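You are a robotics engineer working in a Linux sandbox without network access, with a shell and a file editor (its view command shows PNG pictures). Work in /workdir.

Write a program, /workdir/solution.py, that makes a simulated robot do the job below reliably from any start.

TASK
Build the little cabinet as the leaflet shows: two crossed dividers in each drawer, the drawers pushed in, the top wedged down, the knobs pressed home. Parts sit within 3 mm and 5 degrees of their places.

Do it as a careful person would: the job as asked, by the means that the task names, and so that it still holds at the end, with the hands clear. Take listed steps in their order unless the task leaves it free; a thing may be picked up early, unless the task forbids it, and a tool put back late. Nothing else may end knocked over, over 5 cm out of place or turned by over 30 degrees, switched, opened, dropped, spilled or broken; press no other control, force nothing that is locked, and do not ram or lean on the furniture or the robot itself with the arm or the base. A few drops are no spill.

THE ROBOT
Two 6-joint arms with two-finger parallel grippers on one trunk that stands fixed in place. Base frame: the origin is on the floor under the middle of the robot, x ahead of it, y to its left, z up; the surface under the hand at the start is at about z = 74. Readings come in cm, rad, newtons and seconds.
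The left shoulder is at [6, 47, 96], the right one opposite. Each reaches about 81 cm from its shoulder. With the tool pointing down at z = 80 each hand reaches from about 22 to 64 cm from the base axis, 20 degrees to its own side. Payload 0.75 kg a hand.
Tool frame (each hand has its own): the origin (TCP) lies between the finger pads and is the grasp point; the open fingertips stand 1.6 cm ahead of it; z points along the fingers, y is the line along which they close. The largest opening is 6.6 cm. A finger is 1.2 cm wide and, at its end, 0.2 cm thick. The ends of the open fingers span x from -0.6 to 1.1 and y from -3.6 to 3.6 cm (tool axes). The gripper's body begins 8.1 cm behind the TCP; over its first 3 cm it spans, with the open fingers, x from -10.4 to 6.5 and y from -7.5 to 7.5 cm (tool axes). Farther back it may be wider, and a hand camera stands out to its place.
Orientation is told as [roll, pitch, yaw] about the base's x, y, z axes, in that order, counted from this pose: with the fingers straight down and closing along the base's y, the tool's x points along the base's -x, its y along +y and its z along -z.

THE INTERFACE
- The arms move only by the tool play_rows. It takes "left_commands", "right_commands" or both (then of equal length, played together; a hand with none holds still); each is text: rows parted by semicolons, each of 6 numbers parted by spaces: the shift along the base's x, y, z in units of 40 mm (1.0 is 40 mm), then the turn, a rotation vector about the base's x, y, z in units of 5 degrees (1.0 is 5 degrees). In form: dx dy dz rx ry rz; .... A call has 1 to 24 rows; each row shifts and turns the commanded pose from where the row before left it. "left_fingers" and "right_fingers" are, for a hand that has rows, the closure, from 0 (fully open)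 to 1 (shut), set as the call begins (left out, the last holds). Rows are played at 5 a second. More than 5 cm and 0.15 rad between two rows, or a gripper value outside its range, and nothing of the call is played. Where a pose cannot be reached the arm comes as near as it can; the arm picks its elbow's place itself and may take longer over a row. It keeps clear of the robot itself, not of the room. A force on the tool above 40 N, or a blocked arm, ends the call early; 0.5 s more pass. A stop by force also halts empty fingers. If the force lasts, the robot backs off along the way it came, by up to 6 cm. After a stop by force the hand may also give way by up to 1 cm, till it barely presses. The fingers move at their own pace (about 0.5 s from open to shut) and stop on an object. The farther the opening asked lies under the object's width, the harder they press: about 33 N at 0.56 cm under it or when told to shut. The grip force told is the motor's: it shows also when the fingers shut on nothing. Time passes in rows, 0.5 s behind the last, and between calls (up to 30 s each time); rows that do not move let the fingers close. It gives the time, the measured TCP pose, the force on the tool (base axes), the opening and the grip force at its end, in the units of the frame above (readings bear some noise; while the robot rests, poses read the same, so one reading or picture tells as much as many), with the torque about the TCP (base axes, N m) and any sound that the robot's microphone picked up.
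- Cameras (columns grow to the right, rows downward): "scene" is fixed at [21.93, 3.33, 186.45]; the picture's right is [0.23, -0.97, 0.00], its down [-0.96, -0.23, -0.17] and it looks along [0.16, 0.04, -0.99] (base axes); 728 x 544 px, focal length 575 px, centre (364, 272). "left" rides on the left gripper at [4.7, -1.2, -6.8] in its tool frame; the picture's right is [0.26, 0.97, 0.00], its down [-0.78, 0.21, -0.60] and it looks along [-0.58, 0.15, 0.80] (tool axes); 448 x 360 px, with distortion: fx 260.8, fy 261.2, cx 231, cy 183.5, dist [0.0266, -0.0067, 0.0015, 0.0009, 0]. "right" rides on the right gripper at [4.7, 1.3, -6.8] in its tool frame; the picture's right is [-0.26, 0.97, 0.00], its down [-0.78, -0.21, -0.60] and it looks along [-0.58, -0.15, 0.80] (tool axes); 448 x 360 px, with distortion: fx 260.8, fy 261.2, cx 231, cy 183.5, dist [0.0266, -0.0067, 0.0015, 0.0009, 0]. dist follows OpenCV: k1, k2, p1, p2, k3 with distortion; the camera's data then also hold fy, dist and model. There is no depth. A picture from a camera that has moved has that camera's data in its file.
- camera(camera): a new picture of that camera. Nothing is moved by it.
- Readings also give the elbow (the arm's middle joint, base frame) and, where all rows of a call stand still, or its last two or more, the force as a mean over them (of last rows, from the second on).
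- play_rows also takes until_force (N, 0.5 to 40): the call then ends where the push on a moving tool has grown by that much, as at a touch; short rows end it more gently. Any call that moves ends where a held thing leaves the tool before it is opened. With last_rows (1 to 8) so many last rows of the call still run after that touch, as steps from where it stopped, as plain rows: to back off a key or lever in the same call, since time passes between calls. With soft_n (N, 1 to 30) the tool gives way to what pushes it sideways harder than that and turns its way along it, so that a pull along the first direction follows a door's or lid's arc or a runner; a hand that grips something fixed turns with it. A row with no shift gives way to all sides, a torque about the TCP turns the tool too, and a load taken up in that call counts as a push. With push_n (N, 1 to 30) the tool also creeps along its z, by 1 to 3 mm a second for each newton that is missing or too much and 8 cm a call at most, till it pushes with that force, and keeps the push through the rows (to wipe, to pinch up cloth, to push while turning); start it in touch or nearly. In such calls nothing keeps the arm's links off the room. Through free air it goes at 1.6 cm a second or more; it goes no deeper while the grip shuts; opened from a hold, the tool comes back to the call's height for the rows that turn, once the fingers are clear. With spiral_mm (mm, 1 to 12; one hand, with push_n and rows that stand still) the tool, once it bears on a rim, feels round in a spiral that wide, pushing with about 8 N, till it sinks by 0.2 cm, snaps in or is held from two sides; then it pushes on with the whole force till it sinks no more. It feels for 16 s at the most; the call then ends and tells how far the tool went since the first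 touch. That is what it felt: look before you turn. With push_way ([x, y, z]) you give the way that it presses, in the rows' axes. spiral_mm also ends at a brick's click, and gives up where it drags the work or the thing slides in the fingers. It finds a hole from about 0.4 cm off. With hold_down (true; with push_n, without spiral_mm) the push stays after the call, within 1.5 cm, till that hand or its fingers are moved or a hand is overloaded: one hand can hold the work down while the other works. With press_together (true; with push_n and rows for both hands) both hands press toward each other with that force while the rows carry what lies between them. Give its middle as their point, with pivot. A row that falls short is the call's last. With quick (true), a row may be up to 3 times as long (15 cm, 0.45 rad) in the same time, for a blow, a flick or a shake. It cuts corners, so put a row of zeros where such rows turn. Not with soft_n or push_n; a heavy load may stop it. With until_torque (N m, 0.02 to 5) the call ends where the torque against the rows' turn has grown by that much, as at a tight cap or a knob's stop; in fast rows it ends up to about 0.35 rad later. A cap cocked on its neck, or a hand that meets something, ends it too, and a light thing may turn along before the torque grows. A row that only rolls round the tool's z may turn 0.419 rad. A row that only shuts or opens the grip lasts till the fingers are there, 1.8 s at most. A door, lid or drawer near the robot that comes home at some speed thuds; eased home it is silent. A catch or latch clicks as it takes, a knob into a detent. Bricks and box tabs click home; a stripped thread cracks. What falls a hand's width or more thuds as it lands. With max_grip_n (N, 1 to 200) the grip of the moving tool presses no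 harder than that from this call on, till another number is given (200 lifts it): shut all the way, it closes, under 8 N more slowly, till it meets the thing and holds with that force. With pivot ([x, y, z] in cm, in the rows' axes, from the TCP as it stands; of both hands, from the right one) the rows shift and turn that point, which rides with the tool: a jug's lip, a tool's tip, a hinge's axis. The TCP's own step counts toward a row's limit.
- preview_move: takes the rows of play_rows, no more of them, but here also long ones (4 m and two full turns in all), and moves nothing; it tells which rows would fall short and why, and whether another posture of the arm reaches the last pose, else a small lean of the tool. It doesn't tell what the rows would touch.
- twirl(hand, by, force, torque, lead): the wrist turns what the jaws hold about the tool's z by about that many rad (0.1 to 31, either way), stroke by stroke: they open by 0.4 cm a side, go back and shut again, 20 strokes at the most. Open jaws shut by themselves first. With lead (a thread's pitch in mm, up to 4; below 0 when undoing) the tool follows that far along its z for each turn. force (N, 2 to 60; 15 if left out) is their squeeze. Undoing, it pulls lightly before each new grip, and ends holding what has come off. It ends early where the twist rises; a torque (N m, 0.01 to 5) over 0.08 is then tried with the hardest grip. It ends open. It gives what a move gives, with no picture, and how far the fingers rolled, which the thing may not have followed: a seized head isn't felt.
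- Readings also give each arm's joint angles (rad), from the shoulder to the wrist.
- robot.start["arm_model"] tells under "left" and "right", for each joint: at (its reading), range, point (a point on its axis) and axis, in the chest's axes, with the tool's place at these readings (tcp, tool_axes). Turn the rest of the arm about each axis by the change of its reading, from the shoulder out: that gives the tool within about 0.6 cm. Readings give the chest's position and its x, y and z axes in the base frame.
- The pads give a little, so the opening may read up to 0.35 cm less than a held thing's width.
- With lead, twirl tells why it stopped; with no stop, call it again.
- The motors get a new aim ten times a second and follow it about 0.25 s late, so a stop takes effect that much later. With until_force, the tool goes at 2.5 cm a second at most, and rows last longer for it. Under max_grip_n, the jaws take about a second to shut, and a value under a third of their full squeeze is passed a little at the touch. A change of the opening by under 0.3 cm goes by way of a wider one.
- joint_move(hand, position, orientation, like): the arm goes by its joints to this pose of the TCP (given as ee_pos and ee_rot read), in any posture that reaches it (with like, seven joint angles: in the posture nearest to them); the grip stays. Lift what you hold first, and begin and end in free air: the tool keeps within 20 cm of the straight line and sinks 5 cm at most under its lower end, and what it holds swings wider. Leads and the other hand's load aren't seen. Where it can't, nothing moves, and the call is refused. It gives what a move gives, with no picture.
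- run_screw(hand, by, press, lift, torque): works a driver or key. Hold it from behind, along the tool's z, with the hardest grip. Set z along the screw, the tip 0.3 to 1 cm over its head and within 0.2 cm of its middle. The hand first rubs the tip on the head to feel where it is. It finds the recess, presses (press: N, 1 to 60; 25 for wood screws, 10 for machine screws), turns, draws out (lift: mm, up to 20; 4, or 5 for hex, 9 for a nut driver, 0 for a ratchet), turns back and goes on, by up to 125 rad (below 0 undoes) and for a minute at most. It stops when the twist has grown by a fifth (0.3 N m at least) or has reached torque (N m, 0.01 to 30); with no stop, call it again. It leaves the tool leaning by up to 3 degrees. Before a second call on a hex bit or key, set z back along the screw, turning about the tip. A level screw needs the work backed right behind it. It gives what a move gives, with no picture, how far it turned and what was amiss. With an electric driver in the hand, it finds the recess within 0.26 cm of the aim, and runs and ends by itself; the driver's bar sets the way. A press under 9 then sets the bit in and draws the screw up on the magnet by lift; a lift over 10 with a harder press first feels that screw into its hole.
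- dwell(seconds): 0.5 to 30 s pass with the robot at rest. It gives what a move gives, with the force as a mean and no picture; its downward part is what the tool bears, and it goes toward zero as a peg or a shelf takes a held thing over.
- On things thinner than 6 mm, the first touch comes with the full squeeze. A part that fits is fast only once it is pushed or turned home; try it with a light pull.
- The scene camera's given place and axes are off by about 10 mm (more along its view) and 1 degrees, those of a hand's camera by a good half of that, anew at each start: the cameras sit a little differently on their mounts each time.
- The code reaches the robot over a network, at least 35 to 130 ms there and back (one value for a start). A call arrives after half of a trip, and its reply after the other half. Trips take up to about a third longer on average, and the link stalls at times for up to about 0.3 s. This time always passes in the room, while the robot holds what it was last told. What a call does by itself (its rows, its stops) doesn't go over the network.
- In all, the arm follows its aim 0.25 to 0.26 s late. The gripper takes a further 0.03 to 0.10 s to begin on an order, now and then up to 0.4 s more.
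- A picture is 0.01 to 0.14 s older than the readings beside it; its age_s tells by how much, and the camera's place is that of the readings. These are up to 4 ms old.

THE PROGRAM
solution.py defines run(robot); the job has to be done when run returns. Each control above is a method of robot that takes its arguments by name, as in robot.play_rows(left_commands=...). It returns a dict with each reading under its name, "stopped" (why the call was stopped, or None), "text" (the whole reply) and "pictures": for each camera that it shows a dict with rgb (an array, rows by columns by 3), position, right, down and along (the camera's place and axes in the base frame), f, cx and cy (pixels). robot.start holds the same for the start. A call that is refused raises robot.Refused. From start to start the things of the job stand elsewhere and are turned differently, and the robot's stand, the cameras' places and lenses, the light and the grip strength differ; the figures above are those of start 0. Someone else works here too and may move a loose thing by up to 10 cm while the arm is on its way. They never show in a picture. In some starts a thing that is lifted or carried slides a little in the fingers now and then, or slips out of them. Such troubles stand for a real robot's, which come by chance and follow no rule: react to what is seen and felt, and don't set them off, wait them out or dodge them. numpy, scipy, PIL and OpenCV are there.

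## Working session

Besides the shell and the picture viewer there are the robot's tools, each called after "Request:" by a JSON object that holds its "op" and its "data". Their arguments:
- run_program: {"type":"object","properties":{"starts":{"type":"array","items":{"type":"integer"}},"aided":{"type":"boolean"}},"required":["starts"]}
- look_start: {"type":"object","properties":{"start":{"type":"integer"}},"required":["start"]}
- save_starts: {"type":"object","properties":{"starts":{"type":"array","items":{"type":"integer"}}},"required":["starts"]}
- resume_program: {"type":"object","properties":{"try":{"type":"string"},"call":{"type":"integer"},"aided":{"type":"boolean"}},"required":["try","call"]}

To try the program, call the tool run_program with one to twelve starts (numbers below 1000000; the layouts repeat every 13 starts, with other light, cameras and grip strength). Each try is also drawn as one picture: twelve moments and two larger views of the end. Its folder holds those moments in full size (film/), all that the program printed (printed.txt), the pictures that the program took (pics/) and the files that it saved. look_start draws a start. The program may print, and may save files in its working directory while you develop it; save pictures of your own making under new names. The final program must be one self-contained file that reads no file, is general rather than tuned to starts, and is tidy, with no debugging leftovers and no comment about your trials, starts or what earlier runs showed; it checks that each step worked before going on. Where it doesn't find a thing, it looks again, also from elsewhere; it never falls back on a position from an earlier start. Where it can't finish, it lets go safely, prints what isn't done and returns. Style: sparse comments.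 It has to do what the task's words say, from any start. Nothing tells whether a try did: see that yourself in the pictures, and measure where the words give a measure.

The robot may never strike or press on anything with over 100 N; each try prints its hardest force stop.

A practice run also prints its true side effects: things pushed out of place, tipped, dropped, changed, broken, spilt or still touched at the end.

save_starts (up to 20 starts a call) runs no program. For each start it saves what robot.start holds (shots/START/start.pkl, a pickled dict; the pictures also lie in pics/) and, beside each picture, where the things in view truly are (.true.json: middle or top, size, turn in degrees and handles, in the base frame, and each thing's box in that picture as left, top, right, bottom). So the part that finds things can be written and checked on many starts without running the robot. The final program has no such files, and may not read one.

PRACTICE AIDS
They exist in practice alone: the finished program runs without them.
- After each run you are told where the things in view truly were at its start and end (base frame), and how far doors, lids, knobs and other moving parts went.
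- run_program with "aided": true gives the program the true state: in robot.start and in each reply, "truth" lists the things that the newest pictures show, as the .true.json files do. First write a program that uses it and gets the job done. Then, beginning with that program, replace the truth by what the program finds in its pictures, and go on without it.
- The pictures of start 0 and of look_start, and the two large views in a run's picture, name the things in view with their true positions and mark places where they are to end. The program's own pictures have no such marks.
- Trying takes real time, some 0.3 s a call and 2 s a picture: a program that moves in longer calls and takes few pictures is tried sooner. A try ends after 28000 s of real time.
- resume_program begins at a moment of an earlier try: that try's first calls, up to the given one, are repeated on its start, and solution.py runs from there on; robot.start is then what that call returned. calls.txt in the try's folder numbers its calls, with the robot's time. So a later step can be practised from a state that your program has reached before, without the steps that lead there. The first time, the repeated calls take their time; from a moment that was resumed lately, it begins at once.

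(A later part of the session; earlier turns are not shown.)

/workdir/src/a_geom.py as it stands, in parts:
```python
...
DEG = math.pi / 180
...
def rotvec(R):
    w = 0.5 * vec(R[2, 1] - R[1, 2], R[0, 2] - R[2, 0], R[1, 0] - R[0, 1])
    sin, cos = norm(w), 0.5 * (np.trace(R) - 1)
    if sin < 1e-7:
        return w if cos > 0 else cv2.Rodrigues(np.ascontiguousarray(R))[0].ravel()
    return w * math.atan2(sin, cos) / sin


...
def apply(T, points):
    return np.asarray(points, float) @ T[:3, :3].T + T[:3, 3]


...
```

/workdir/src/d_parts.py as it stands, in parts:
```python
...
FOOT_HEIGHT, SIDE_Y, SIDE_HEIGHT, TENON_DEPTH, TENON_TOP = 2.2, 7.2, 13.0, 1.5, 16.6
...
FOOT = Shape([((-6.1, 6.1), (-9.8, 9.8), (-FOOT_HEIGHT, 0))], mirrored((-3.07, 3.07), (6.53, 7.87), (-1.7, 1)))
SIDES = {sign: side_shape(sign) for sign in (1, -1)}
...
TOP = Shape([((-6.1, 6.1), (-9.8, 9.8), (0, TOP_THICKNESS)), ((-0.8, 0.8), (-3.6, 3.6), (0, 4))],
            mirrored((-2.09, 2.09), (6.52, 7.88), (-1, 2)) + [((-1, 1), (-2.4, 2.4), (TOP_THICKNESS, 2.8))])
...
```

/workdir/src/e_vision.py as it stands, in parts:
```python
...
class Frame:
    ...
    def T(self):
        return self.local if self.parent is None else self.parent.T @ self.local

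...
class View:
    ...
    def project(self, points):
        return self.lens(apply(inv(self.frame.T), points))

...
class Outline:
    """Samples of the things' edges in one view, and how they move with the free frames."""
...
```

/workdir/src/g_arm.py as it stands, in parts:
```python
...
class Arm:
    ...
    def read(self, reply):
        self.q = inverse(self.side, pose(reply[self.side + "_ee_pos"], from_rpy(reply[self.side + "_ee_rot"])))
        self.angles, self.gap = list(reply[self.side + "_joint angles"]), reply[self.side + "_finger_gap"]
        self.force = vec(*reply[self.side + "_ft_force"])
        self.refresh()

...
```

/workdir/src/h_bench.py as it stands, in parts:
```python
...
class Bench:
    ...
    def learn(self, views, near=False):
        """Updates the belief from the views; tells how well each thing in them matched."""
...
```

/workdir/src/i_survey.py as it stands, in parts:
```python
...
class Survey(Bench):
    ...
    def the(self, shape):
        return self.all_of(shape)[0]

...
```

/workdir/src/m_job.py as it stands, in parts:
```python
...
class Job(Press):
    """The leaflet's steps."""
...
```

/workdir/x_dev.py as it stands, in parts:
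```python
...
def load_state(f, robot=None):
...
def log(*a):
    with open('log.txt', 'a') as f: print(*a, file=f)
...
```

```bash
cd /workdir; grep -v ' look ' runs/036_start6/log.txt | awk '/===== wedge1/{p=1} /===== knob0/{p=0} p' | cut -c1-135 | sed 's/  */ /g' | awk 'NR<14 || !/lag/' | head -48; echo; grep -v ' look ' runs/036_start12/log.txt | awk '/===== wedge-1/{p=1} /===== knob0/{p=0} p' | cut -c1-135 | sed 's/  */ /g' | awk '!/lag/{c=0;print} /lag/{if(c++<3)print}' | head -50
```

```text
 720 c468 ===== wedge1
 725 c471 GRASP wedge right cost 1.65 lean 9 short 0.0 tip [-1.5 0. 0.33] z [ 0.16 0. -0.99] x [ 0.99 -0. 0.16]
 748 c479 closed gap 1.09 grip 28.9 off mm [1.68 0. 0.82]
 749 c481 in hand mm [ 0.9 -0.44 0.91] deg [ 0.56 0.09 -0.4 ] gap 1.09 wedge 
 767 c486 in hand mm [ 0.86 -0.4 0.84] deg [ 0.78 0. -0.04] gap 1.09 wedge 
 774 c492 GRASP wedge left cost 1.73 lean 9 short 0.0 tip [-1.5 0. 0.33] z [ 0.16 0. -0.99] x [ 0.99 -0. 0.16]
 798 c500 closed gap 1.11 grip 29.1 off mm [-0.9 0. 0.67]
 799 c502 in hand mm [-0.77 0.13 0.3 ] deg [-0.57 -0.34 -0.03] gap 1.11 wedge 
 815 c506 in hand mm [-0.74 0.14 0.25] deg [-0.91 -0.36 -0.13] gap 1.11 wedge 
 830 c517 lag 4.66/2.6 beside [0. 3.6 0.2] deg [0.2 0.6 2.6] F [-4.2 11.3 1.3] 
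 837 c524 lag 4.83/2.6 beside [0. 1. 1.1] deg [ 0.5 0.7 10.1] F [-2.3 13.3 2.1] 
 845 c531 lag 2.59/2.6 beside [0. 1.5 1.6] deg [-0.4 0.4 0.4] F [-8.3 14.1 2.8] 
 851 c538 lag 2.59/2.6 beside [0. 2.6 2. ] deg [0.1 0.4 0.3] F [-7.8 12.4 2.2] 
 877 c568 RECOVER False the wedge does not enter [1.11, 6.59]
 887 c573 in hand mm [-0.82 0.14 0.34] deg [-1.13 0.19 -0.12] gap 1.11 wedge 
 924 c607 ===== wedge-1
 934 c611 GRASP wedge right cost 3.83 lean 27 short 0.0 tip [0. 0. 0.47] z [ 0. 0.45 -0.89] x [-0. 0.89 0.45]
 950 c617 RECOVER False the fingers missed the wedge [2.21, 5.6]
 968 c624 GRASP wedge right cost 2.71 lean 18 short 0.0 tip [0. 0. 0.4] z [ 0. 0.31 -0.95] x [-0. 0.95 0.31]
 !! 629 stopped in row 3 (right hand): the force on the tool passed its limit at 40 N (the readings are from after the stop); the com
 985 c629 RECOVER True a move failed: stopped in row 3 (right hand): the force on the tool passed its limit at 40 N (the readings are
 999 c636 GRASP wedge right cost 4.33 lean 27 short 0.0 tip [0. 0. 0.47] z [ 0. 0.45 -0.89] x [ 0. -0.89 -0.45]
 !! 641 stopped in row 3 (right hand): the force on the tool passed its limit at 40 N (the readings are from after the stop); the com
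 1010 c641 RECOVER False a move failed: stopped in row 3 (right hand): the force on the tool passed its limit at 40 N (the readings ar
 1026 c649 GRASP wedge right cost 2.69 lean 0 short 0.0 tip [-1.5 0. 0.25] z [ 0. 0. -1.] x [-1. 0. 0.]
 1035 c653 closed gap 1.07 grip 28.7 off mm [-0.18 0. -0.46]
 1037 c655 in hand mm [-0.9 0.13 -0.49] deg [-0.02 -0.12 0.12] gap 1.07 wedge 
 1041 c657 in hand mm [-0.76 0.13 -0.46] deg [-0.08 -0.06 0.24] gap 1.07 wedge 

 956 c643 ===== wedge-1
 963 c647 GRASP wedge right cost 2.16 lean 18 short 0.0 tip [-1.5 0. 0.4] z [ 0.31 0. -0.95] x [ 0.95 -0. 0.31]
 980 c652 closed gap 1.07 grip 33.0 off mm [-0.03 0. 1.07]
 982 c654 in hand mm [-0.52 -0.15 0.71] deg [0.23 0.07 0.49] gap 1.07 wedge 
 994 c658 in hand mm [-0.53 -0.22 0.77] deg [0.42 0.02 0.46] gap 1.07 wedge 
 1007 c668 lag 2.52/2.6 beside [ 0. -2.8 0.8] deg [-0.1 1.2 -0.3] F [-6.3 -8.2 0.6] 
 1013 c675 lag 2.49/2.6 beside [ 0. -2.8 1.1] deg [ 0.2 1.1 -0.2] F [-6.6 -9.5 -0.4] 
 1018 c682 lag 2.50/2.6 beside [ 0. -2.7 1.3] deg [ 0.2 0.7 -0.6] F [-6. -9.9 0.6] 
 1048 c717 RECOVER False the wedge does not enter [6.58, 1.07]
 1059 c722 in hand mm [ 0.47 -0.01 -0.35] deg [ 1.54 -0.02 0.73] gap 1.07 wedge 
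 1073 c733 lag 2.41/2.6 beside [ 0. -1.6 1.1] deg [ 0.1 0.5 -0.1] F [-4. -5.6 -1.6] 
 1078 c740 lag 2.40/2.6 beside [ 0. -1.9 1.5] deg [-0. -0.2 -0.3] F [-6.2 -7.9 1.1] 
 1082 c745 lag 2.40/2.6 beside [ 0. -1.5 1.7] deg [ 0.2 0.1 -0.8] F [-5.2 -9.5 1.3] 
 1112 c780 RECOVER True the wedge does not enter [6.58, 1.07]
 1124 c784 in hand mm [ 0.76 0.04 -0.71] deg [2.24 1.98 1.1 ] gap 1.07 wedge 
 1152 c797 GRASP wedge right cost 2.33 lean 18 short 0.0 tip [-1.5 0. 0.4] z [ 0.31 0. -0.95] x [ 0.95 -0. 0.31]
 1167 c805 closed gap 1.08 grip 32.9 off mm [ 1.3 0. -0.12]
 1169 c807 in hand mm [ 0.26 -0.17 0.15] deg [ 0.42 0.2 -0. ] gap 1.08 wedge 
 1181 c811 in hand mm [ 1.16 -0.19 0.48] deg [0.52 0.06 0.25] gap 1.08 wedge 
 1195 c821 lag 2.33/2.6 beside [ 0. -1.8 0.7] deg [ 0.1 0.9 -0.9] F [ -6. -10.5 1.9] 
 1201 c828 lag 2.32/2.6 beside [ 0. -1.8 0.9] deg [ 0.2 0.3 -0.6] F [ -6.6 -10.8 1.4] 
 1206 c835 lag 2.32/2.6 beside [ 0. -1.8 0.8] deg [ 0.1 0.7 -0.5] F [-5.9 -9.6 0.9] 
 1234 c868 RECOVER False the wedge does not enter [6.58, 1.08]
 1244 c873 in hand mm [ 1.56 0.09 -0.92] deg [0.97 0.36 0.43] gap 1.08 wedge 
 1258 c884 lag 4.53/2.6 beside [ 0. -4.6 -1.9] deg [-0.1 1. -2.3] F [ -4.9 -11.2 -0.6] 
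 1263 c885 RECOVER True the foot has been moved [6.58, 1.08]
 1275 c889 in hand mm [ 1.54 0. -0.46] deg [ 0.45 -0.74 0.08] gap 1.08 wedge 
 1305 c905 GRASP wedge right cost 3.21 lean 36 short 0.0 tip [-1.5 0. 0.54] z [ 0.59 0. -0.81] x [-0.81 0. -0.59]
 1326 c914 closed gap 1.09 grip 33.0 off mm [ 0.04 -0. 0.28]
 1328 c916 in hand mm [ 0.96 -0.06 0.78] deg [-0.01 -0.03 -0.05] gap 1.09 wedge 
 1341 c920 in hand mm [ 1.03 -0.09 0.86] deg [ 0.02 0.09 -0.02] gap 1.09 wedge 
 1358 c931 lag 2.20/2.6 beside [ 0. -1.9 -1.5] deg [-0. 1. -2.2] F [-4.9 -5.2 1. ] 
 1359 c934 lag 1.31/2.6 beside [ 0. -1.4 0.1] deg [-0.2 -0.5 -0.1] F [-4.6 -5. -0.8] 
 1361 c937 lag 0.35/2.6 beside [ 0. -2.3 -0.7] deg [-0. 0.6 -0.8] F [-7. -9.8 0.5] 
```

```bash
cd /workdir; grep ' look ' runs/036_start12/log.txt | awk '$2>="c660" && $2<="c683" && length($2)==4' | cut -c1-120;  grep ' look ' runs/036_start6/log.txt | awk '$2>="c507" && $2<="c540" && length($2)==4' | cut -c1-120; cat > t38.py <<'EOF'
exec(open('/workdir/dev.py').read())
import re
for d,sign,c in (('036_start12',-1,668),('036_start12',-1,821),('036_start12',-1,931),('036_start6',1,531),('036_start6',1,590)):
    k=[int(m.group(2)) for m in re.finditer(r' c(\d+) +look (\d+)',open(f'runs/{d}/log.txt').read()) if int(m.group(1))<=c][-1]
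    j=load_state(f'runs/{d}/k{k:03d}.pkl');F=j.the(FOOT);S=j.the(SIDES[sign]);T=j.the(TOP)
    print(d,k,'slot by side - by foot mm',10*(apply(S.local,(0,0,14.7))-(0,sign*SIDE_Y,14.7)),'side deg',rotvec(S.local[:3,:3])/DEG,'top',10*(T.local[:3,3]-(0,0,13)),'foot tilt',F.T[2,:2]/DEG,F.place)
EOF
python3 t38.py
```

```text
  996 c660   look 191R 0.1s wedge 0.67(0.5)
 1004 c663   look 192L 0.2s left_sid 0.50(0.1) wedge 0.34(0.0)
 1004 c663   look 193L 0.3s left_sid 0.50(0.0) wedge 0.57(1.5)
 1007 c668   look 194LR 0.6s drawer 0.74(2.8) drawer 0.63(2.8) drawer 0.92(2.8) top 0.69(2.8) foot 0.60(2.8) left_sid 0.
 1013 c675   look 195LR 0.8s drawer 0.74(1.1) drawer 0.62(1.1) drawer 0.92(1.1) top 0.64(1.1) foot 0.57(1.1) left_sid 0.
 1018 c682   look 196LR 0.9s drawer 0.77(1.3) drawer 0.62(1.3) drawer 0.91(1.3) top 0.65(1.4) foot 0.56(1.4) left_sid 0.
  817 c508   look 153L 0.1s top 0.21(0.0) foot 0.34(0.0)
  817 c508   look 154L 0.2s top 0.89(4.0) foot 0.62(3.9) wedge 0.69(0.5)
  825 c511   look 155R 0.3s drawer 0.59(1.7) drawer 0.92(1.6) drawer 0.73(1.6) top 0.61(1.7) foot 0.65(1.8) left_sid 0.4
  830 c517   look 156LR 0.6s drawer 0.36(0.1) drawer 0.41(0.1) top 0.26(0.1) foot 0.31(0.1) left_sid 0.22(0.1) right_si 
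  830 c517   look 157LR 1.0s drawer 0.74(16.4) drawer 0.81(16.4) drawer 0.88(16.2) top 0.61(17.1) foot 0.62(17.1) left_s
  837 c524   look 158LR 0.6s drawer 0.35(0.2) drawer 0.25(0.2) drawer 0.39(0.2) top 0.18(0.2) foot 0.25(0.2) left_sid 0.
  837 c524   look 159LR 1.3s drawer 0.83(22.5) drawer 0.65(23.0) drawer 0.89(22.3) top 0.57(25.9) foot 0.57(25.9) left_s
  845 c531   look 160LR 0.8s drawer 0.75(2.9) drawer 0.66(2.7) drawer 0.69(3.4) top 0.53(3.0) foot 0.55(3.0) left_sid 0.
  851 c538   look 161LR 0.8s drawer 0.79(0.5) drawer 0.77(0.7) top 0.48(0.4) left_sid 0.36(0.3)
036_start12 194 slot by side - by foot mm [0.24 0.2  0.61] side deg [-0.07  0.04 -0.03] top [0.35 0.32 0.05] foot tilt [-0.02  0.  ] [42.62 11.78 76.19]
036_start12 230 slot by side - by foot mm [0.26 0.18 0.57] side deg [-0.05  0.05 -0.02] top [0.43 0.32 0.04] foot tilt [-0.05  0.06] [43.24 12.69 76.19]
036_start12 261 slot by side - by foot mm [0.3  0.16 0.58] side deg [-0.05  0.06 -0.02] top [0.5  0.33 0.04] foot tilt [-0.02  0.09] [44.28 14.92 76.19]
036_start6 160 slot by side - by foot mm [0.35 0.16 0.29] side deg [-0.02  0.08  0.09] top [0.05 0.15 0.54] foot tilt [-0.03 -0.03] [45.51 -0.6  76.2 ]
036_start6 172 slot by side - by foot mm [0.36 0.09 0.31] side deg [0.01 0.09 0.08] top [0.11 0.24 0.6 ] foot tilt [-0.03 -0.03] [46.18  0.09 76.2 ]
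```

```bash
cd /workdir; cat > t39.py <<'EOF'
exec(open('/workdir/dev.py').read())
ims=[]
for a in sys.argv[2:]:
    k=int(a);d=sys.argv[1]
    import os
    j=load_state(f'runs/{d}/k{k:03d}.pkl');views=j.views;j.learn=None
    Job.learn(j,views)
    arm=[a for a in j.arms if a.held][0];w=arm.held
    for v in views:
        p=v.project(apply(w.T,(1.8,0,0.4))[None])[0];sc=6;h=45
        x0,y0=int(p[0])-h,int(p[1])-h
        M=np.array([[sc,0,-sc*x0+sc/2-.5],[0,sc,-sc*y0+sc/2-.5]],float)
        im=cv2.warpAffine(np.ascontiguousarray((255*(v.rgb[:,:,::-1]/255.)**0.6).astype(np.uint8)),M,(2*h*sc,2*h*sc),flags=cv2.INTER_CUBIC)
        o=Outline(v,j.things,j.things,(),2)
        for q,ow in zip(o.pixels,o.owner):
            cv2.circle(im,(int((q[0]-x0+.5)*sc),int((q[1]-y0+.5)*sc)),2,(0,0,255) if j.things[ow] is w else (255,0,0),-1)
        ims.append(im[::-1,::-1])
while len(ims)%3: ims.append(ims[0]*0)
cv2.imwrite('v/a.png',np.vstack([np.hstack(ims[i:i+3]) for i in range(0,len(ims),3)]))
EOF
python3 t39.py 036_start12 191 193 194 261
```

```text
(no output)
```

View /workdir/v/a.png

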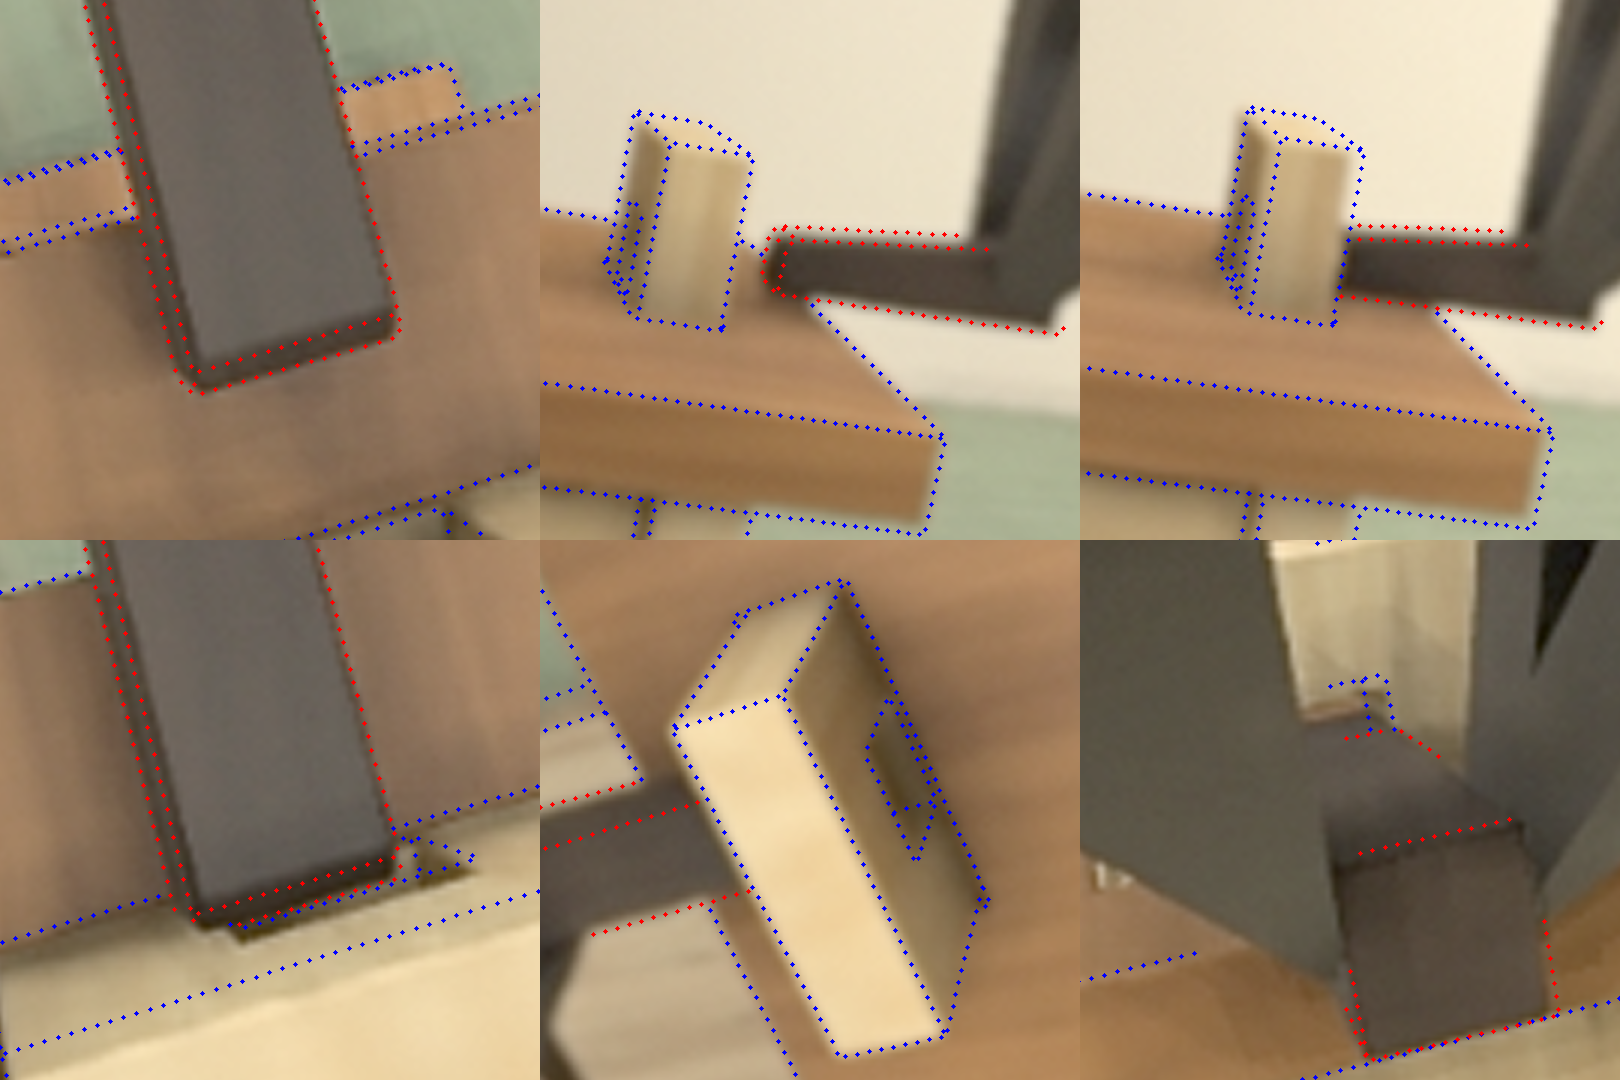

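```bash
cd /workdir; ls; wc -l src/*.py; cat src/k_hands.py
```

```text
build.py
cfg.json
dev.py
dims.py
e1.py
e2.py
e3.py
e4.py
e5.py
ed.py
mall.sh
mk.sh
mock.py
old
pics
runs
sheet.py
shots
show.py
solution.py
src
src_bak_0040
src_bak_0310
src_bak_2320
start0
t10.py
t11.py
t12.py
t13.py
t14.py
t15.py
t16.py
t17.py
t18.py
t19.py
t20.py
t21.py
t22.py
t23.py
t24.py
t30.py
t31.py
t32.py
t33.py
t34.py
t35.py
t36.py
t37.py
t38.py
t39.py
t5.py
t6.py
t7.py
t8.py
t9.py
v
x1.py
x2.py
x3.py
x4.py
x5.py
x_dev.py
   111 src/a_geom.py
    45 src/b_kin.py
   141 src/c_shape.py
    85 src/d_parts.py
   295 src/e_vision.py
   139 src/f_find.py
   168 src/g_arm.py
   299 src/h_bench.py
   220 src/i_survey.py
   249 src/j_plan.py
   388 src/k_hands.py
    92 src/l_press.py
   218 src/m_job.py
    28 src/n_run.py
  2478 total
class Hands(Planner):
    """Takes parts, feels them into their seats and lets them go."""

    def seated(self, thing, seat, short=0.0):
        """Takes the thing to be in its seat, about so far from home."""
        thing.put(seat.short_by(np.clip(short, 0, 0.8 * seat.depth)), seat.parent)
        thing.seat = seat
        self.belief.reset(thing, spread_about(pose(seat.lead), 0.05 + 0.12 * np.abs(seat.own_way),
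                                              0.06 if seat.tight else 0.012))

    def unsure(self, thing, shift, turn):
        """Allows that the thing has moved, in the ways that are open to it."""
        if self.holder(thing):
            tip = inv(thing.local) @ pose(FINGER_TIP - EZ)
            covariance = spread_about(tip, (shift, 0.1 * shift, shift), (0.2 * turn, turn, 0.2 * turn))
        elif thing.parent is None:
            covariance = lying(thing.T, shift, turn)
        elif thing.seat:
            self.seated(thing, thing.seat, thing.seat.shortfall(thing))
            covariance = spread(min(shift, 0.25 * thing.seat.depth) * thing.seat.own_way, 0)
        else:
            covariance = spread(min(0.5 * shift, 0.3), min(0.5 * turn, 0.06))
        self.belief.loosen(thing, covariance)

    def confirm(self, things, *arms):
        """Looks, and widens the search till those of the things that should be in view are found, with what bears them."""
        bases = {thing.root: middle_of(thing.root) for thing in things if thing.root in self.things}
        drawers = [drawer for drawer in self.all_of(DRAWER) if drawer.parent in bases]
        matches, views = self.look(*arms), self.views
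        for stage, widening in enumerate(((0.3, 0.05), (0.5, 0.1), (1.2, 0.25), None)):
            lost = ([thing for thing in bases if matches.get(thing, 1) < 0.52]
                    or [thing for thing in things if matches.get(thing, 1) < 0.5])
            crept = [drawer for drawer in drawers if matches.get(drawer, 1) < 0.5 and stage < 2]
            if not lost and not crept:
                break
            if widening is None:
                raise Trouble(f"the {lost[0].name} is not where it was")
            if stage == 1 and any(thing.parent is None and thing.shape not in RESTS for thing in lost):
                self.check_scene()
            for thing in lost + crept:
                self.unsure(thing, *widening)
            for arm in arms:
                self.belief.loosen(arm, ARM_DRIFT * 100 * bool(lost))
            matches, self.views = self.learn(views), views
        for thing, place in bases.items():
            if norm(middle_of(thing) - place) > 1.5:
                raise Trouble(f"the {thing.name} has been moved")

    def shows_dark(self, thing, view):
        """Whether the view is as dark as a wedge or a knob where the thing should be."""
        points = apply(thing.T, 0.4 * thing.shape.middle + 0.6 * thing.shape.skin(0.4))
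        points = points[view.sees(points, [other for other in self.things if other is not thing])]
        columns, rows = view.project(points).astype(int).T
        return len(points) > 10 and np.median(view.image[rows, columns, 0]) < 80

    def inspect(self, thing):
        """Looks at a mounted thing with either free hand; a small part that is not there is taken for lost."""
        point, small, missed = middle_of(thing), thing.shape in RESTS, False
        for arm in sorted(self.arms, key=lambda arm: norm(point - SHOULDER[arm.side])):
            if not arm.held and self.observe(arm, [thing], point):
                self.confirm([thing.root], arm)
                self.unsure(thing, 0.4, 0.04)
                if self.learn(self.views).get(thing, 0) > 0.55 or (small and self.shows_dark(thing, self.views[0])):
                    return
                missed = True
        if missed:
            if small and thing not in self.fast:
                self.things.remove(thing)
            raise Trouble(f"the {thing.name} is not in its place")

    def holds(self, arm):
        return -0.45 < arm.gap - arm.plan.grip.width < 0.3

    def check_hold(self, arm):
        if not self.holds(arm):
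            raise Trouble(f"the {arm.held.name} is not held")

    def find_in_hand(self, arm):
        """Looks at the held thing, which may have slid in the fingers; tells how far it is from the planned grip."""
        self.check_hold(arm)
        thing, start = arm.held, arm.held.local
        self.views = [self.view(arm)]

        def tried(local, shift, turn, odds):
            thing.local = local
            prior = spread_about(inv(local) @ pose(FINGER_TIP), (shift, 0.04, shift), (0.015, turn, 0.015))
            fit = Fit(self.views, [thing], self.things, [thing], prior, 4).search(1, 500)
            return fit.score * odds, fit.overall(), thing.local, prior
        results, down = [tried(start, 0.1, 0.012, 1.0)], arm.tool.T[2, :3] * (-1, 0, -1)
        drops, turns = ((0, 0.6, 1.2, 1.8), (0, -0.17, 0.17, -0.5, 0.5)) if results[0][1] < 0.75 else ((0,), (0,))
        results += [tried(moved(start, drop * down, turn * EY, FINGER_TIP), 0.25, 0.06, 0.65 if drop or turn else 0.78)
                    for drop in drops for turn in turns]
        _, match, local, prior = max(results, key=lambda result: result[0])
        thing.local = local if match > 0.5 else start
        if match <= 0.5:
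            raise Trouble(f"the {thing.name} is not to be seen in the hand")
        self.belief.loosen(thing, prior / 4)
        self.learn(self.views)
        off = thing.local @ arm.plan.grip.T
        return max(norm(apply(off, FINGER_TIP) - FINGER_TIP), 4 * norm(rotvec(off[:3, :3])))

    def grasp(self, thing, plan):
        arm, grip = plan.arm, plan.grip

        def target():
            return thing.T @ plan.like @ grip.T
        self.travel(arm, arm.solve(backed(target(), STAND_OFF)), grip.opening, not self.holder(thing))
        for _ in range(3):
            self.unsure(thing, 0.06, 0.01)
            self.confirm([thing], arm)
            if norm(backed(target(), STAND_OFF)[:3, 3] - arm.tool.place) < 0.8:
                break
            self.slide(arm, backed(target(), STAND_OFF))
        self.follow(arm, self.line(arm, backed(target(), STAND_OFF), backed(target(), 1), 1.0)
                    + self.line(arm, backed(target(), 1), target(), 0.5))
        self.settle(arm, target(), 0.13)
        self.rest(arm, 0, 3)
        arm.plan = plan
        if not self.holds(arm):
            self.let_go(arm)
            raise Trouble(f"the fingers missed the {thing.name}")
        slip = inv(arm.tool.T) @ target() @ pose(FINGER_TIP)
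        thing.put(arm.tool.T @ pose(slip[:3, 3] * (1, 0, 1), rot(EY * rotvec(slip[:3, :3])[1]))
                  @ inv(grip.T @ pose(FINGER_TIP)), arm.tool)
        self.belief.reset(thing, spread_about(grip.T @ pose(FINGER_TIP), (0.1, 0.05, 0.1), (0.015, 0.02, 0.015)))
        arm.held = thing

    def pick(self, thing, plan):
        """Takes the thing and lifts it clear; if it slides in the fingers or out of them, takes it anew."""
        arm, parent = plan.arm, thing.parent
        for tries_left in (3, 2, 1, 0):
            self.grasp(thing, plan)
            start, arm.load = thing.T, KINDS[thing.shape].mass
            arm.home = Seat(start) if parent is None else Seat(inv(parent.T) @ start, parent, RACK_DEPTH, [thing.shape.low * EZ])
            self.slide(arm, moved(arm.tool.T, LIFT * EZ), 0.6)
            if self.holds(arm) or not tries_left:
                if self.find_in_hand(arm) < 0.6 or not tries_left:
                    return
                self.slide(arm, moved(self.carrying(arm, start), 0.1 * EZ), 0.4)
            self.release(arm, parent, start)
            plan.like = np.eye(4)
            self.belief.reset(thing, spread((0.2, 0.2, 0.05), (0.02, 0.02, 0.05)))

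    def let_go(self, arm):
        arm.held, arm.load = None, 0.0
        self.rest(arm, arm.plan.grip.parting, 1)
        self.slide(arm, backed(arm.tool.T, 4), 0.8)

    def release(self, arm, parent, T):
        arm.load = 0.0
        self.rest(arm, rows=1)
        arm.held.put(T, parent)
        self.let_go(arm)

    def carrying(self, arm, T):
        """The tool's pose that brings the held thing to a pose."""
        return T @ inv(arm.held.local)

    def lag(self, arm, seat):
        """How far the held thing's hindmost leading point is short of its seat, and how far the thing is beside its way."""
        off = apply(inv(seat.T) @ arm.held.T, seat.leads) - seat.leads
        along = off @ seat.own_way
        return -along.min(), off.mean(0) - along.mean() * seat.own_way

    def approach(self, arm, seat):
        """Carries the held thing to just before its seat and lines it up by sight; tells which hands see it."""
        self.travel(arm, arm.solve(self.carrying(arm, seat.short_by(seat.depth + HOVER, seat.entry))))
        self.unsure(seat.root, 0.05, 0.005)
        self.find_in_hand(arm)
        self.slide(arm, self.carrying(arm, seat.short_by(seat.depth + 1, seat.entry)), 0.6)
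        self.confirm([arm.held, seat.root], arm)
        point = apply(seat.short_by(seat.depth), seat.lead)
        own = unit(point - arm.camera.place)
        if not self.observe(self.other(arm), [arm.held, seat.parent], point, liking=lambda along: -2 * abs(along @ own)):
            return [arm]
        self.confirm([arm.held, seat.root], self.other(arm))
        return self.arms

    def review(self, arm, seat, eyes):
        """Looks after a touch, which may have turned the held thing in the fingers or shifted the work."""
        self.check_hold(arm)
        self.unsure(arm.held, 0.06, 0.05)
        self.unsure(seat.root, 0.08, 0.007)
        self.confirm([arm.held, seat.root], *eyes)

    def dip(self, arm, seat, beside, deep):
        """Moves the held thing from just before its seat to so deep into it."""
        before, within = (self.carrying(arm, seat.short_by(seat.depth + ahead, beside)) for ahead in (0.4, -deep))
        self.slide(arm, before, 0.5)
        self.settle(arm, before, 0.09, apply(arm.held.local, seat.lead), 2)
        self.follow(arm, self.line(arm, before, within, 0.35))

    def peck(self, arm, seat, enters, play=0.07, tries=8):
        """Tries the held thing at its seat, each time where a hit is likeliest, till it enters."""
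        errors = self.rng.standard_t(3, (300, 3)) * 0.04 * (1 - np.abs(seat.own_way))
        odds, offset = np.ones(len(errors)), np.zeros(3)
        kinship = np.exp(-np.sum((errors[:, None] - errors) ** 2, 2) / (2 * play ** 2))
        for _ in range(tries):
            if enters(seat.entry + offset):
                return
            odds *= 1 - 0.6 * np.all(np.abs(self.lag(arm, seat)[1] - seat.entry - errors) < play, 1)
            offset = errors[np.argmax(kinship @ odds)]
            self.slide(arm, moved(arm.tool.T, -0.6 * seat.way), 0.5)
        raise Trouble(f"the {arm.held.name} does not enter")

    def drive(self, arm, seat, eyes, short=0.0, force=3.0):
        """Pushes the entered thing on along its way in stages, and rocks it where it sticks."""
        left, beside = self.lag(arm, seat)
        offset, stage, stalls = beside.clip(-0.1, 0.1) * (seat.entry == 0) + 0.5 * seat.entry, 0.9, 0

        def aim(distance):
            return self.carrying(arm, seat.short_by(max(distance, short - 0.15), offset))
        while left > short + (0.25 if stalls > 2 else 0.12):
            if stalls > 4 or left > seat.depth - 0.15:
                raise Trouble(f"the {arm.held.name} sticks")
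            if stalls:
                point = apply(arm.held.T, seat.lead)
                self.follow(arm, [arm.joints(moved(aim(left - 0.15 * k), self.rng.normal(0, 0.08, 3),
                                                   self.rng.normal(0, 0.01, 3), point)) for k in range(6)],
                            force=seat.way * force * stalls / 2)
            else:
                self.slide(arm, aim(left - stage), 0.5)
            wanted = min(left - short, 0.75 if stalls else stage)
            self.check_hold(arm)
            if stage < 1 or -arm.force @ seat.way > 7 or left - self.lag(arm, seat)[0] < wanted - 0.3:
                self.review(arm, seat, eyes)
            before, left = left, self.lag(arm, seat)[0]
            stalls = 0 if before - left > max(0.6 * wanted, 0.2) else stalls + 1
            stage = 0.9 if stalls else 1.8

    def work_in(self, arm, seat, eyes, short):
        def enters(beside):
            self.dip(arm, seat, beside, 0.65)
            self.review(arm, seat, eyes)
            left, beside = self.lag(arm, seat)
            return left < seat.depth - 0.33 and norm(beside - seat.entry) < 0.35
        self.peck(arm, seat, enters)
        self.drive(arm, seat, eyes, short)

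    def face(self, thing, way, plan, make_room=True):
        """Brings the shut fingers to just before the thing."""
        self.travel(plan.arm, plan.arm.solve(thing.T @ pose(-1.5 * way) @ plan.grip.T), 0, make_room)
        self.confirm([thing.root], plan.arm)

    def touch(self, thing, way, plan):
        """Lays the shut fingers against the thing."""
        near = thing.T @ pose(-0.5 * way) @ plan.grip.T
        self.slide(plan.arm, near, 0.5)
        self.settle(plan.arm, near, 0.12)
        self.slide(plan.arm, thing.T @ pose(0.1 * way) @ plan.grip.T, 0.3)

    def withdraw(self, arm, way):
        """Stops pressing and backs off."""
        self.follow(arm, [arm.q] * 3 + self.line(arm, arm.tool.T, moved(arm.tool.T, -3 * way), 0.8))

    def push(self, thing, seat, point, force=3.0):
        """Pushes a loose thing home with the shut fingers."""
        plan = self.plan_push(thing, seat, point, self.arms, force * seat.way)
        if plan is None:
            raise Trouble(f"no hand reaches the {thing.name} to push it")
        arm = plan.arm
        self.face(thing, seat.own_way, plan)
        self.touch(thing, seat.own_way, plan)
        try:
            home = seat.short_by(-0.2) @ plan.grip.T
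            self.slide(arm, home, 0.4, force=seat.way * force / 2)
            self.follow(arm, [arm.joints(home)] * 4, force=seat.way * force)
            self.seated(thing, seat, (point - apply(inv(seat.T) @ arm.tool.T @ inv(plan.grip.T), point)) @ seat.own_way)
            self.unsure(seat.root, 0.15, 0.01)
        finally:
            self.withdraw(arm, seat.way)
        self.confirm([thing], arm)

    def insert(self, arm, seat, short=0.0):
        """Brings the held thing into a seat and lets it go."""
        thing, eyes = arm.held, self.approach(arm, seat)
        try:
            self.work_in(arm, seat, eyes, short)
        except Trouble:
            if self.holds(arm):
                self.slide(arm, moved(arm.tool.T, (self.lag(arm, seat)[0] - seat.depth - 1) * seat.way), 0.5)
            raise
        left = self.lag(arm, seat)[0] if seat.way[2] > -0.5 else 0.0
        self.release(arm, seat.parent, thing.T)
        self.seated(thing, seat, left)
        self.confirm([thing], arm)

    def lay_down(self, arm, T):
        """Sets the held thing on the table."""
        thing, seat = arm.held, Seat(T)
        self.travel(arm, arm.solve(self.carrying(arm, seat.short_by(HOVER))))
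        self.find_in_hand(arm)
        self.slide(arm, self.carrying(arm, seat.short_by(0.4)), 0.5)
        self.settle(arm, self.carrying(arm, seat.short_by(0.4)), 0.2)
        self.slide(arm, self.carrying(arm, seat.short_by(-0.2)), 0.25)
        self.release(arm, None, moved(seat.T, (thing.place - seat.place) * (1, 1, 0)))
        self.belief.reset(thing, lying(thing.T, 0.3, 0.05, 0.02, 0.002))
        self.confirm([thing], arm)

    def put_back(self, arm):
        if arm.home and arm.home.parent:
            self.insert(arm, arm.home)
        elif arm.home:
            self.lay_down(arm, arm.home.T)

    def hand_over(self, thing, T, giving, taking):
        self.pick(thing, giving)
        self.travel(giving.arm, giving.arm.solve(self.carrying(giving.arm, T)))
        self.find_in_hand(giving.arm)
        self.grasp(thing, taking)
        taking.arm.load, taking.arm.home = KINDS[thing.shape].mass, None
        self.let_go(giving.arm)
        self.find_in_hand(taking.arm)

    def holder(self, thing):
        return next((arm for arm in self.arms if arm.held is thing), None)

    def relocate(self, thing, near, onward=lambda: 0.0, avoid=()):
        """Moves a thing to a better place on the table; tells whether there was one."""
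        move = self.plan_move(thing, near, onward, avoid)
        if move:
            self.pick(thing, move[1])
            self.lay_down(move[1].arm, move[0])
        return bool(move)

    def fetch(self, thing, seat):
        """Takes a part in a grip that suits its seat, by way of another place or of the other hand if it must."""
        placings = self.placings(thing, seat)
        plan = self.plan(thing, placings)
        if (plan is None or plan.cost > AWKWARD) and thing.shape is BACK:
            handover = self.plan_handover(thing, placings)
            if handover and (plan is None or handover[2].cost < plan.cost - 0.5):
                return self.hand_over(thing, *handover)
        if plan is None and thing.parent is None:
            self.relocate(thing, vec(35, 0), lambda: self.cost_of(thing, placings))
            plan = self.plan(thing, self.placings(thing, seat))
        if plan is None:
            raise Trouble(f"no grip brings the {thing.name} to its place")
        self.pick(thing, plan)

    def mount(self, thing, seat):
        """Takes a part to its seat, from wherever it has got to."""
        if seat.has(thing):
            return self.inspect(thing)
        if not self.holder(thing):
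            self.fetch(thing, seat)
        arm = self.holder(thing)
        self.insert(arm, seat, arm.plan.short)

    def lose(self, arm):
        """Notes that the held thing has slipped out."""
        thing, arm.held, arm.load = arm.held, None, 0.0
        if thing.shape in RESTS:
            self.things.remove(thing)
        else:
            thing.put(flat(*middle_of(thing)[:2], 0, yaw_of(thing.T)) @ resting(thing.shape))
            self.belief.reset(thing, lying(thing.T, 1, 0.2, 0.02, 0.002))

    def recover(self, afresh):
        """Gets a clear view after a trouble; to begin afresh, the hands put back what they hold."""
        for arm in self.arms:
            if arm.held and not self.holds(arm):
                self.lose(arm)
            if arm.held and afresh:
                self.put_back(arm)
        for arm in self.arms:
            if arm.adrift or not arm.held:
                self.park(arm)
        self.anchor()
        if not self.check_scene():
            for arm in self.arms:
                self.park(arm)
            self.check_scene()
        self.things = [thing for thing in self.things if thing.parent or thing.shape not in RESTS]
        self.note_small_parts(self.views[0])

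    def attempt(self, step, *arguments):
        """Does a step; after a trouble it looks again and tries anew."""
        for count in range(6):
            try:
                if count:
                    self.recover(count % 2 == 0)
                else:
                    self.check_scene()
                return step(*arguments)
            except Trouble as trouble:
                last = trouble
        raise last
```

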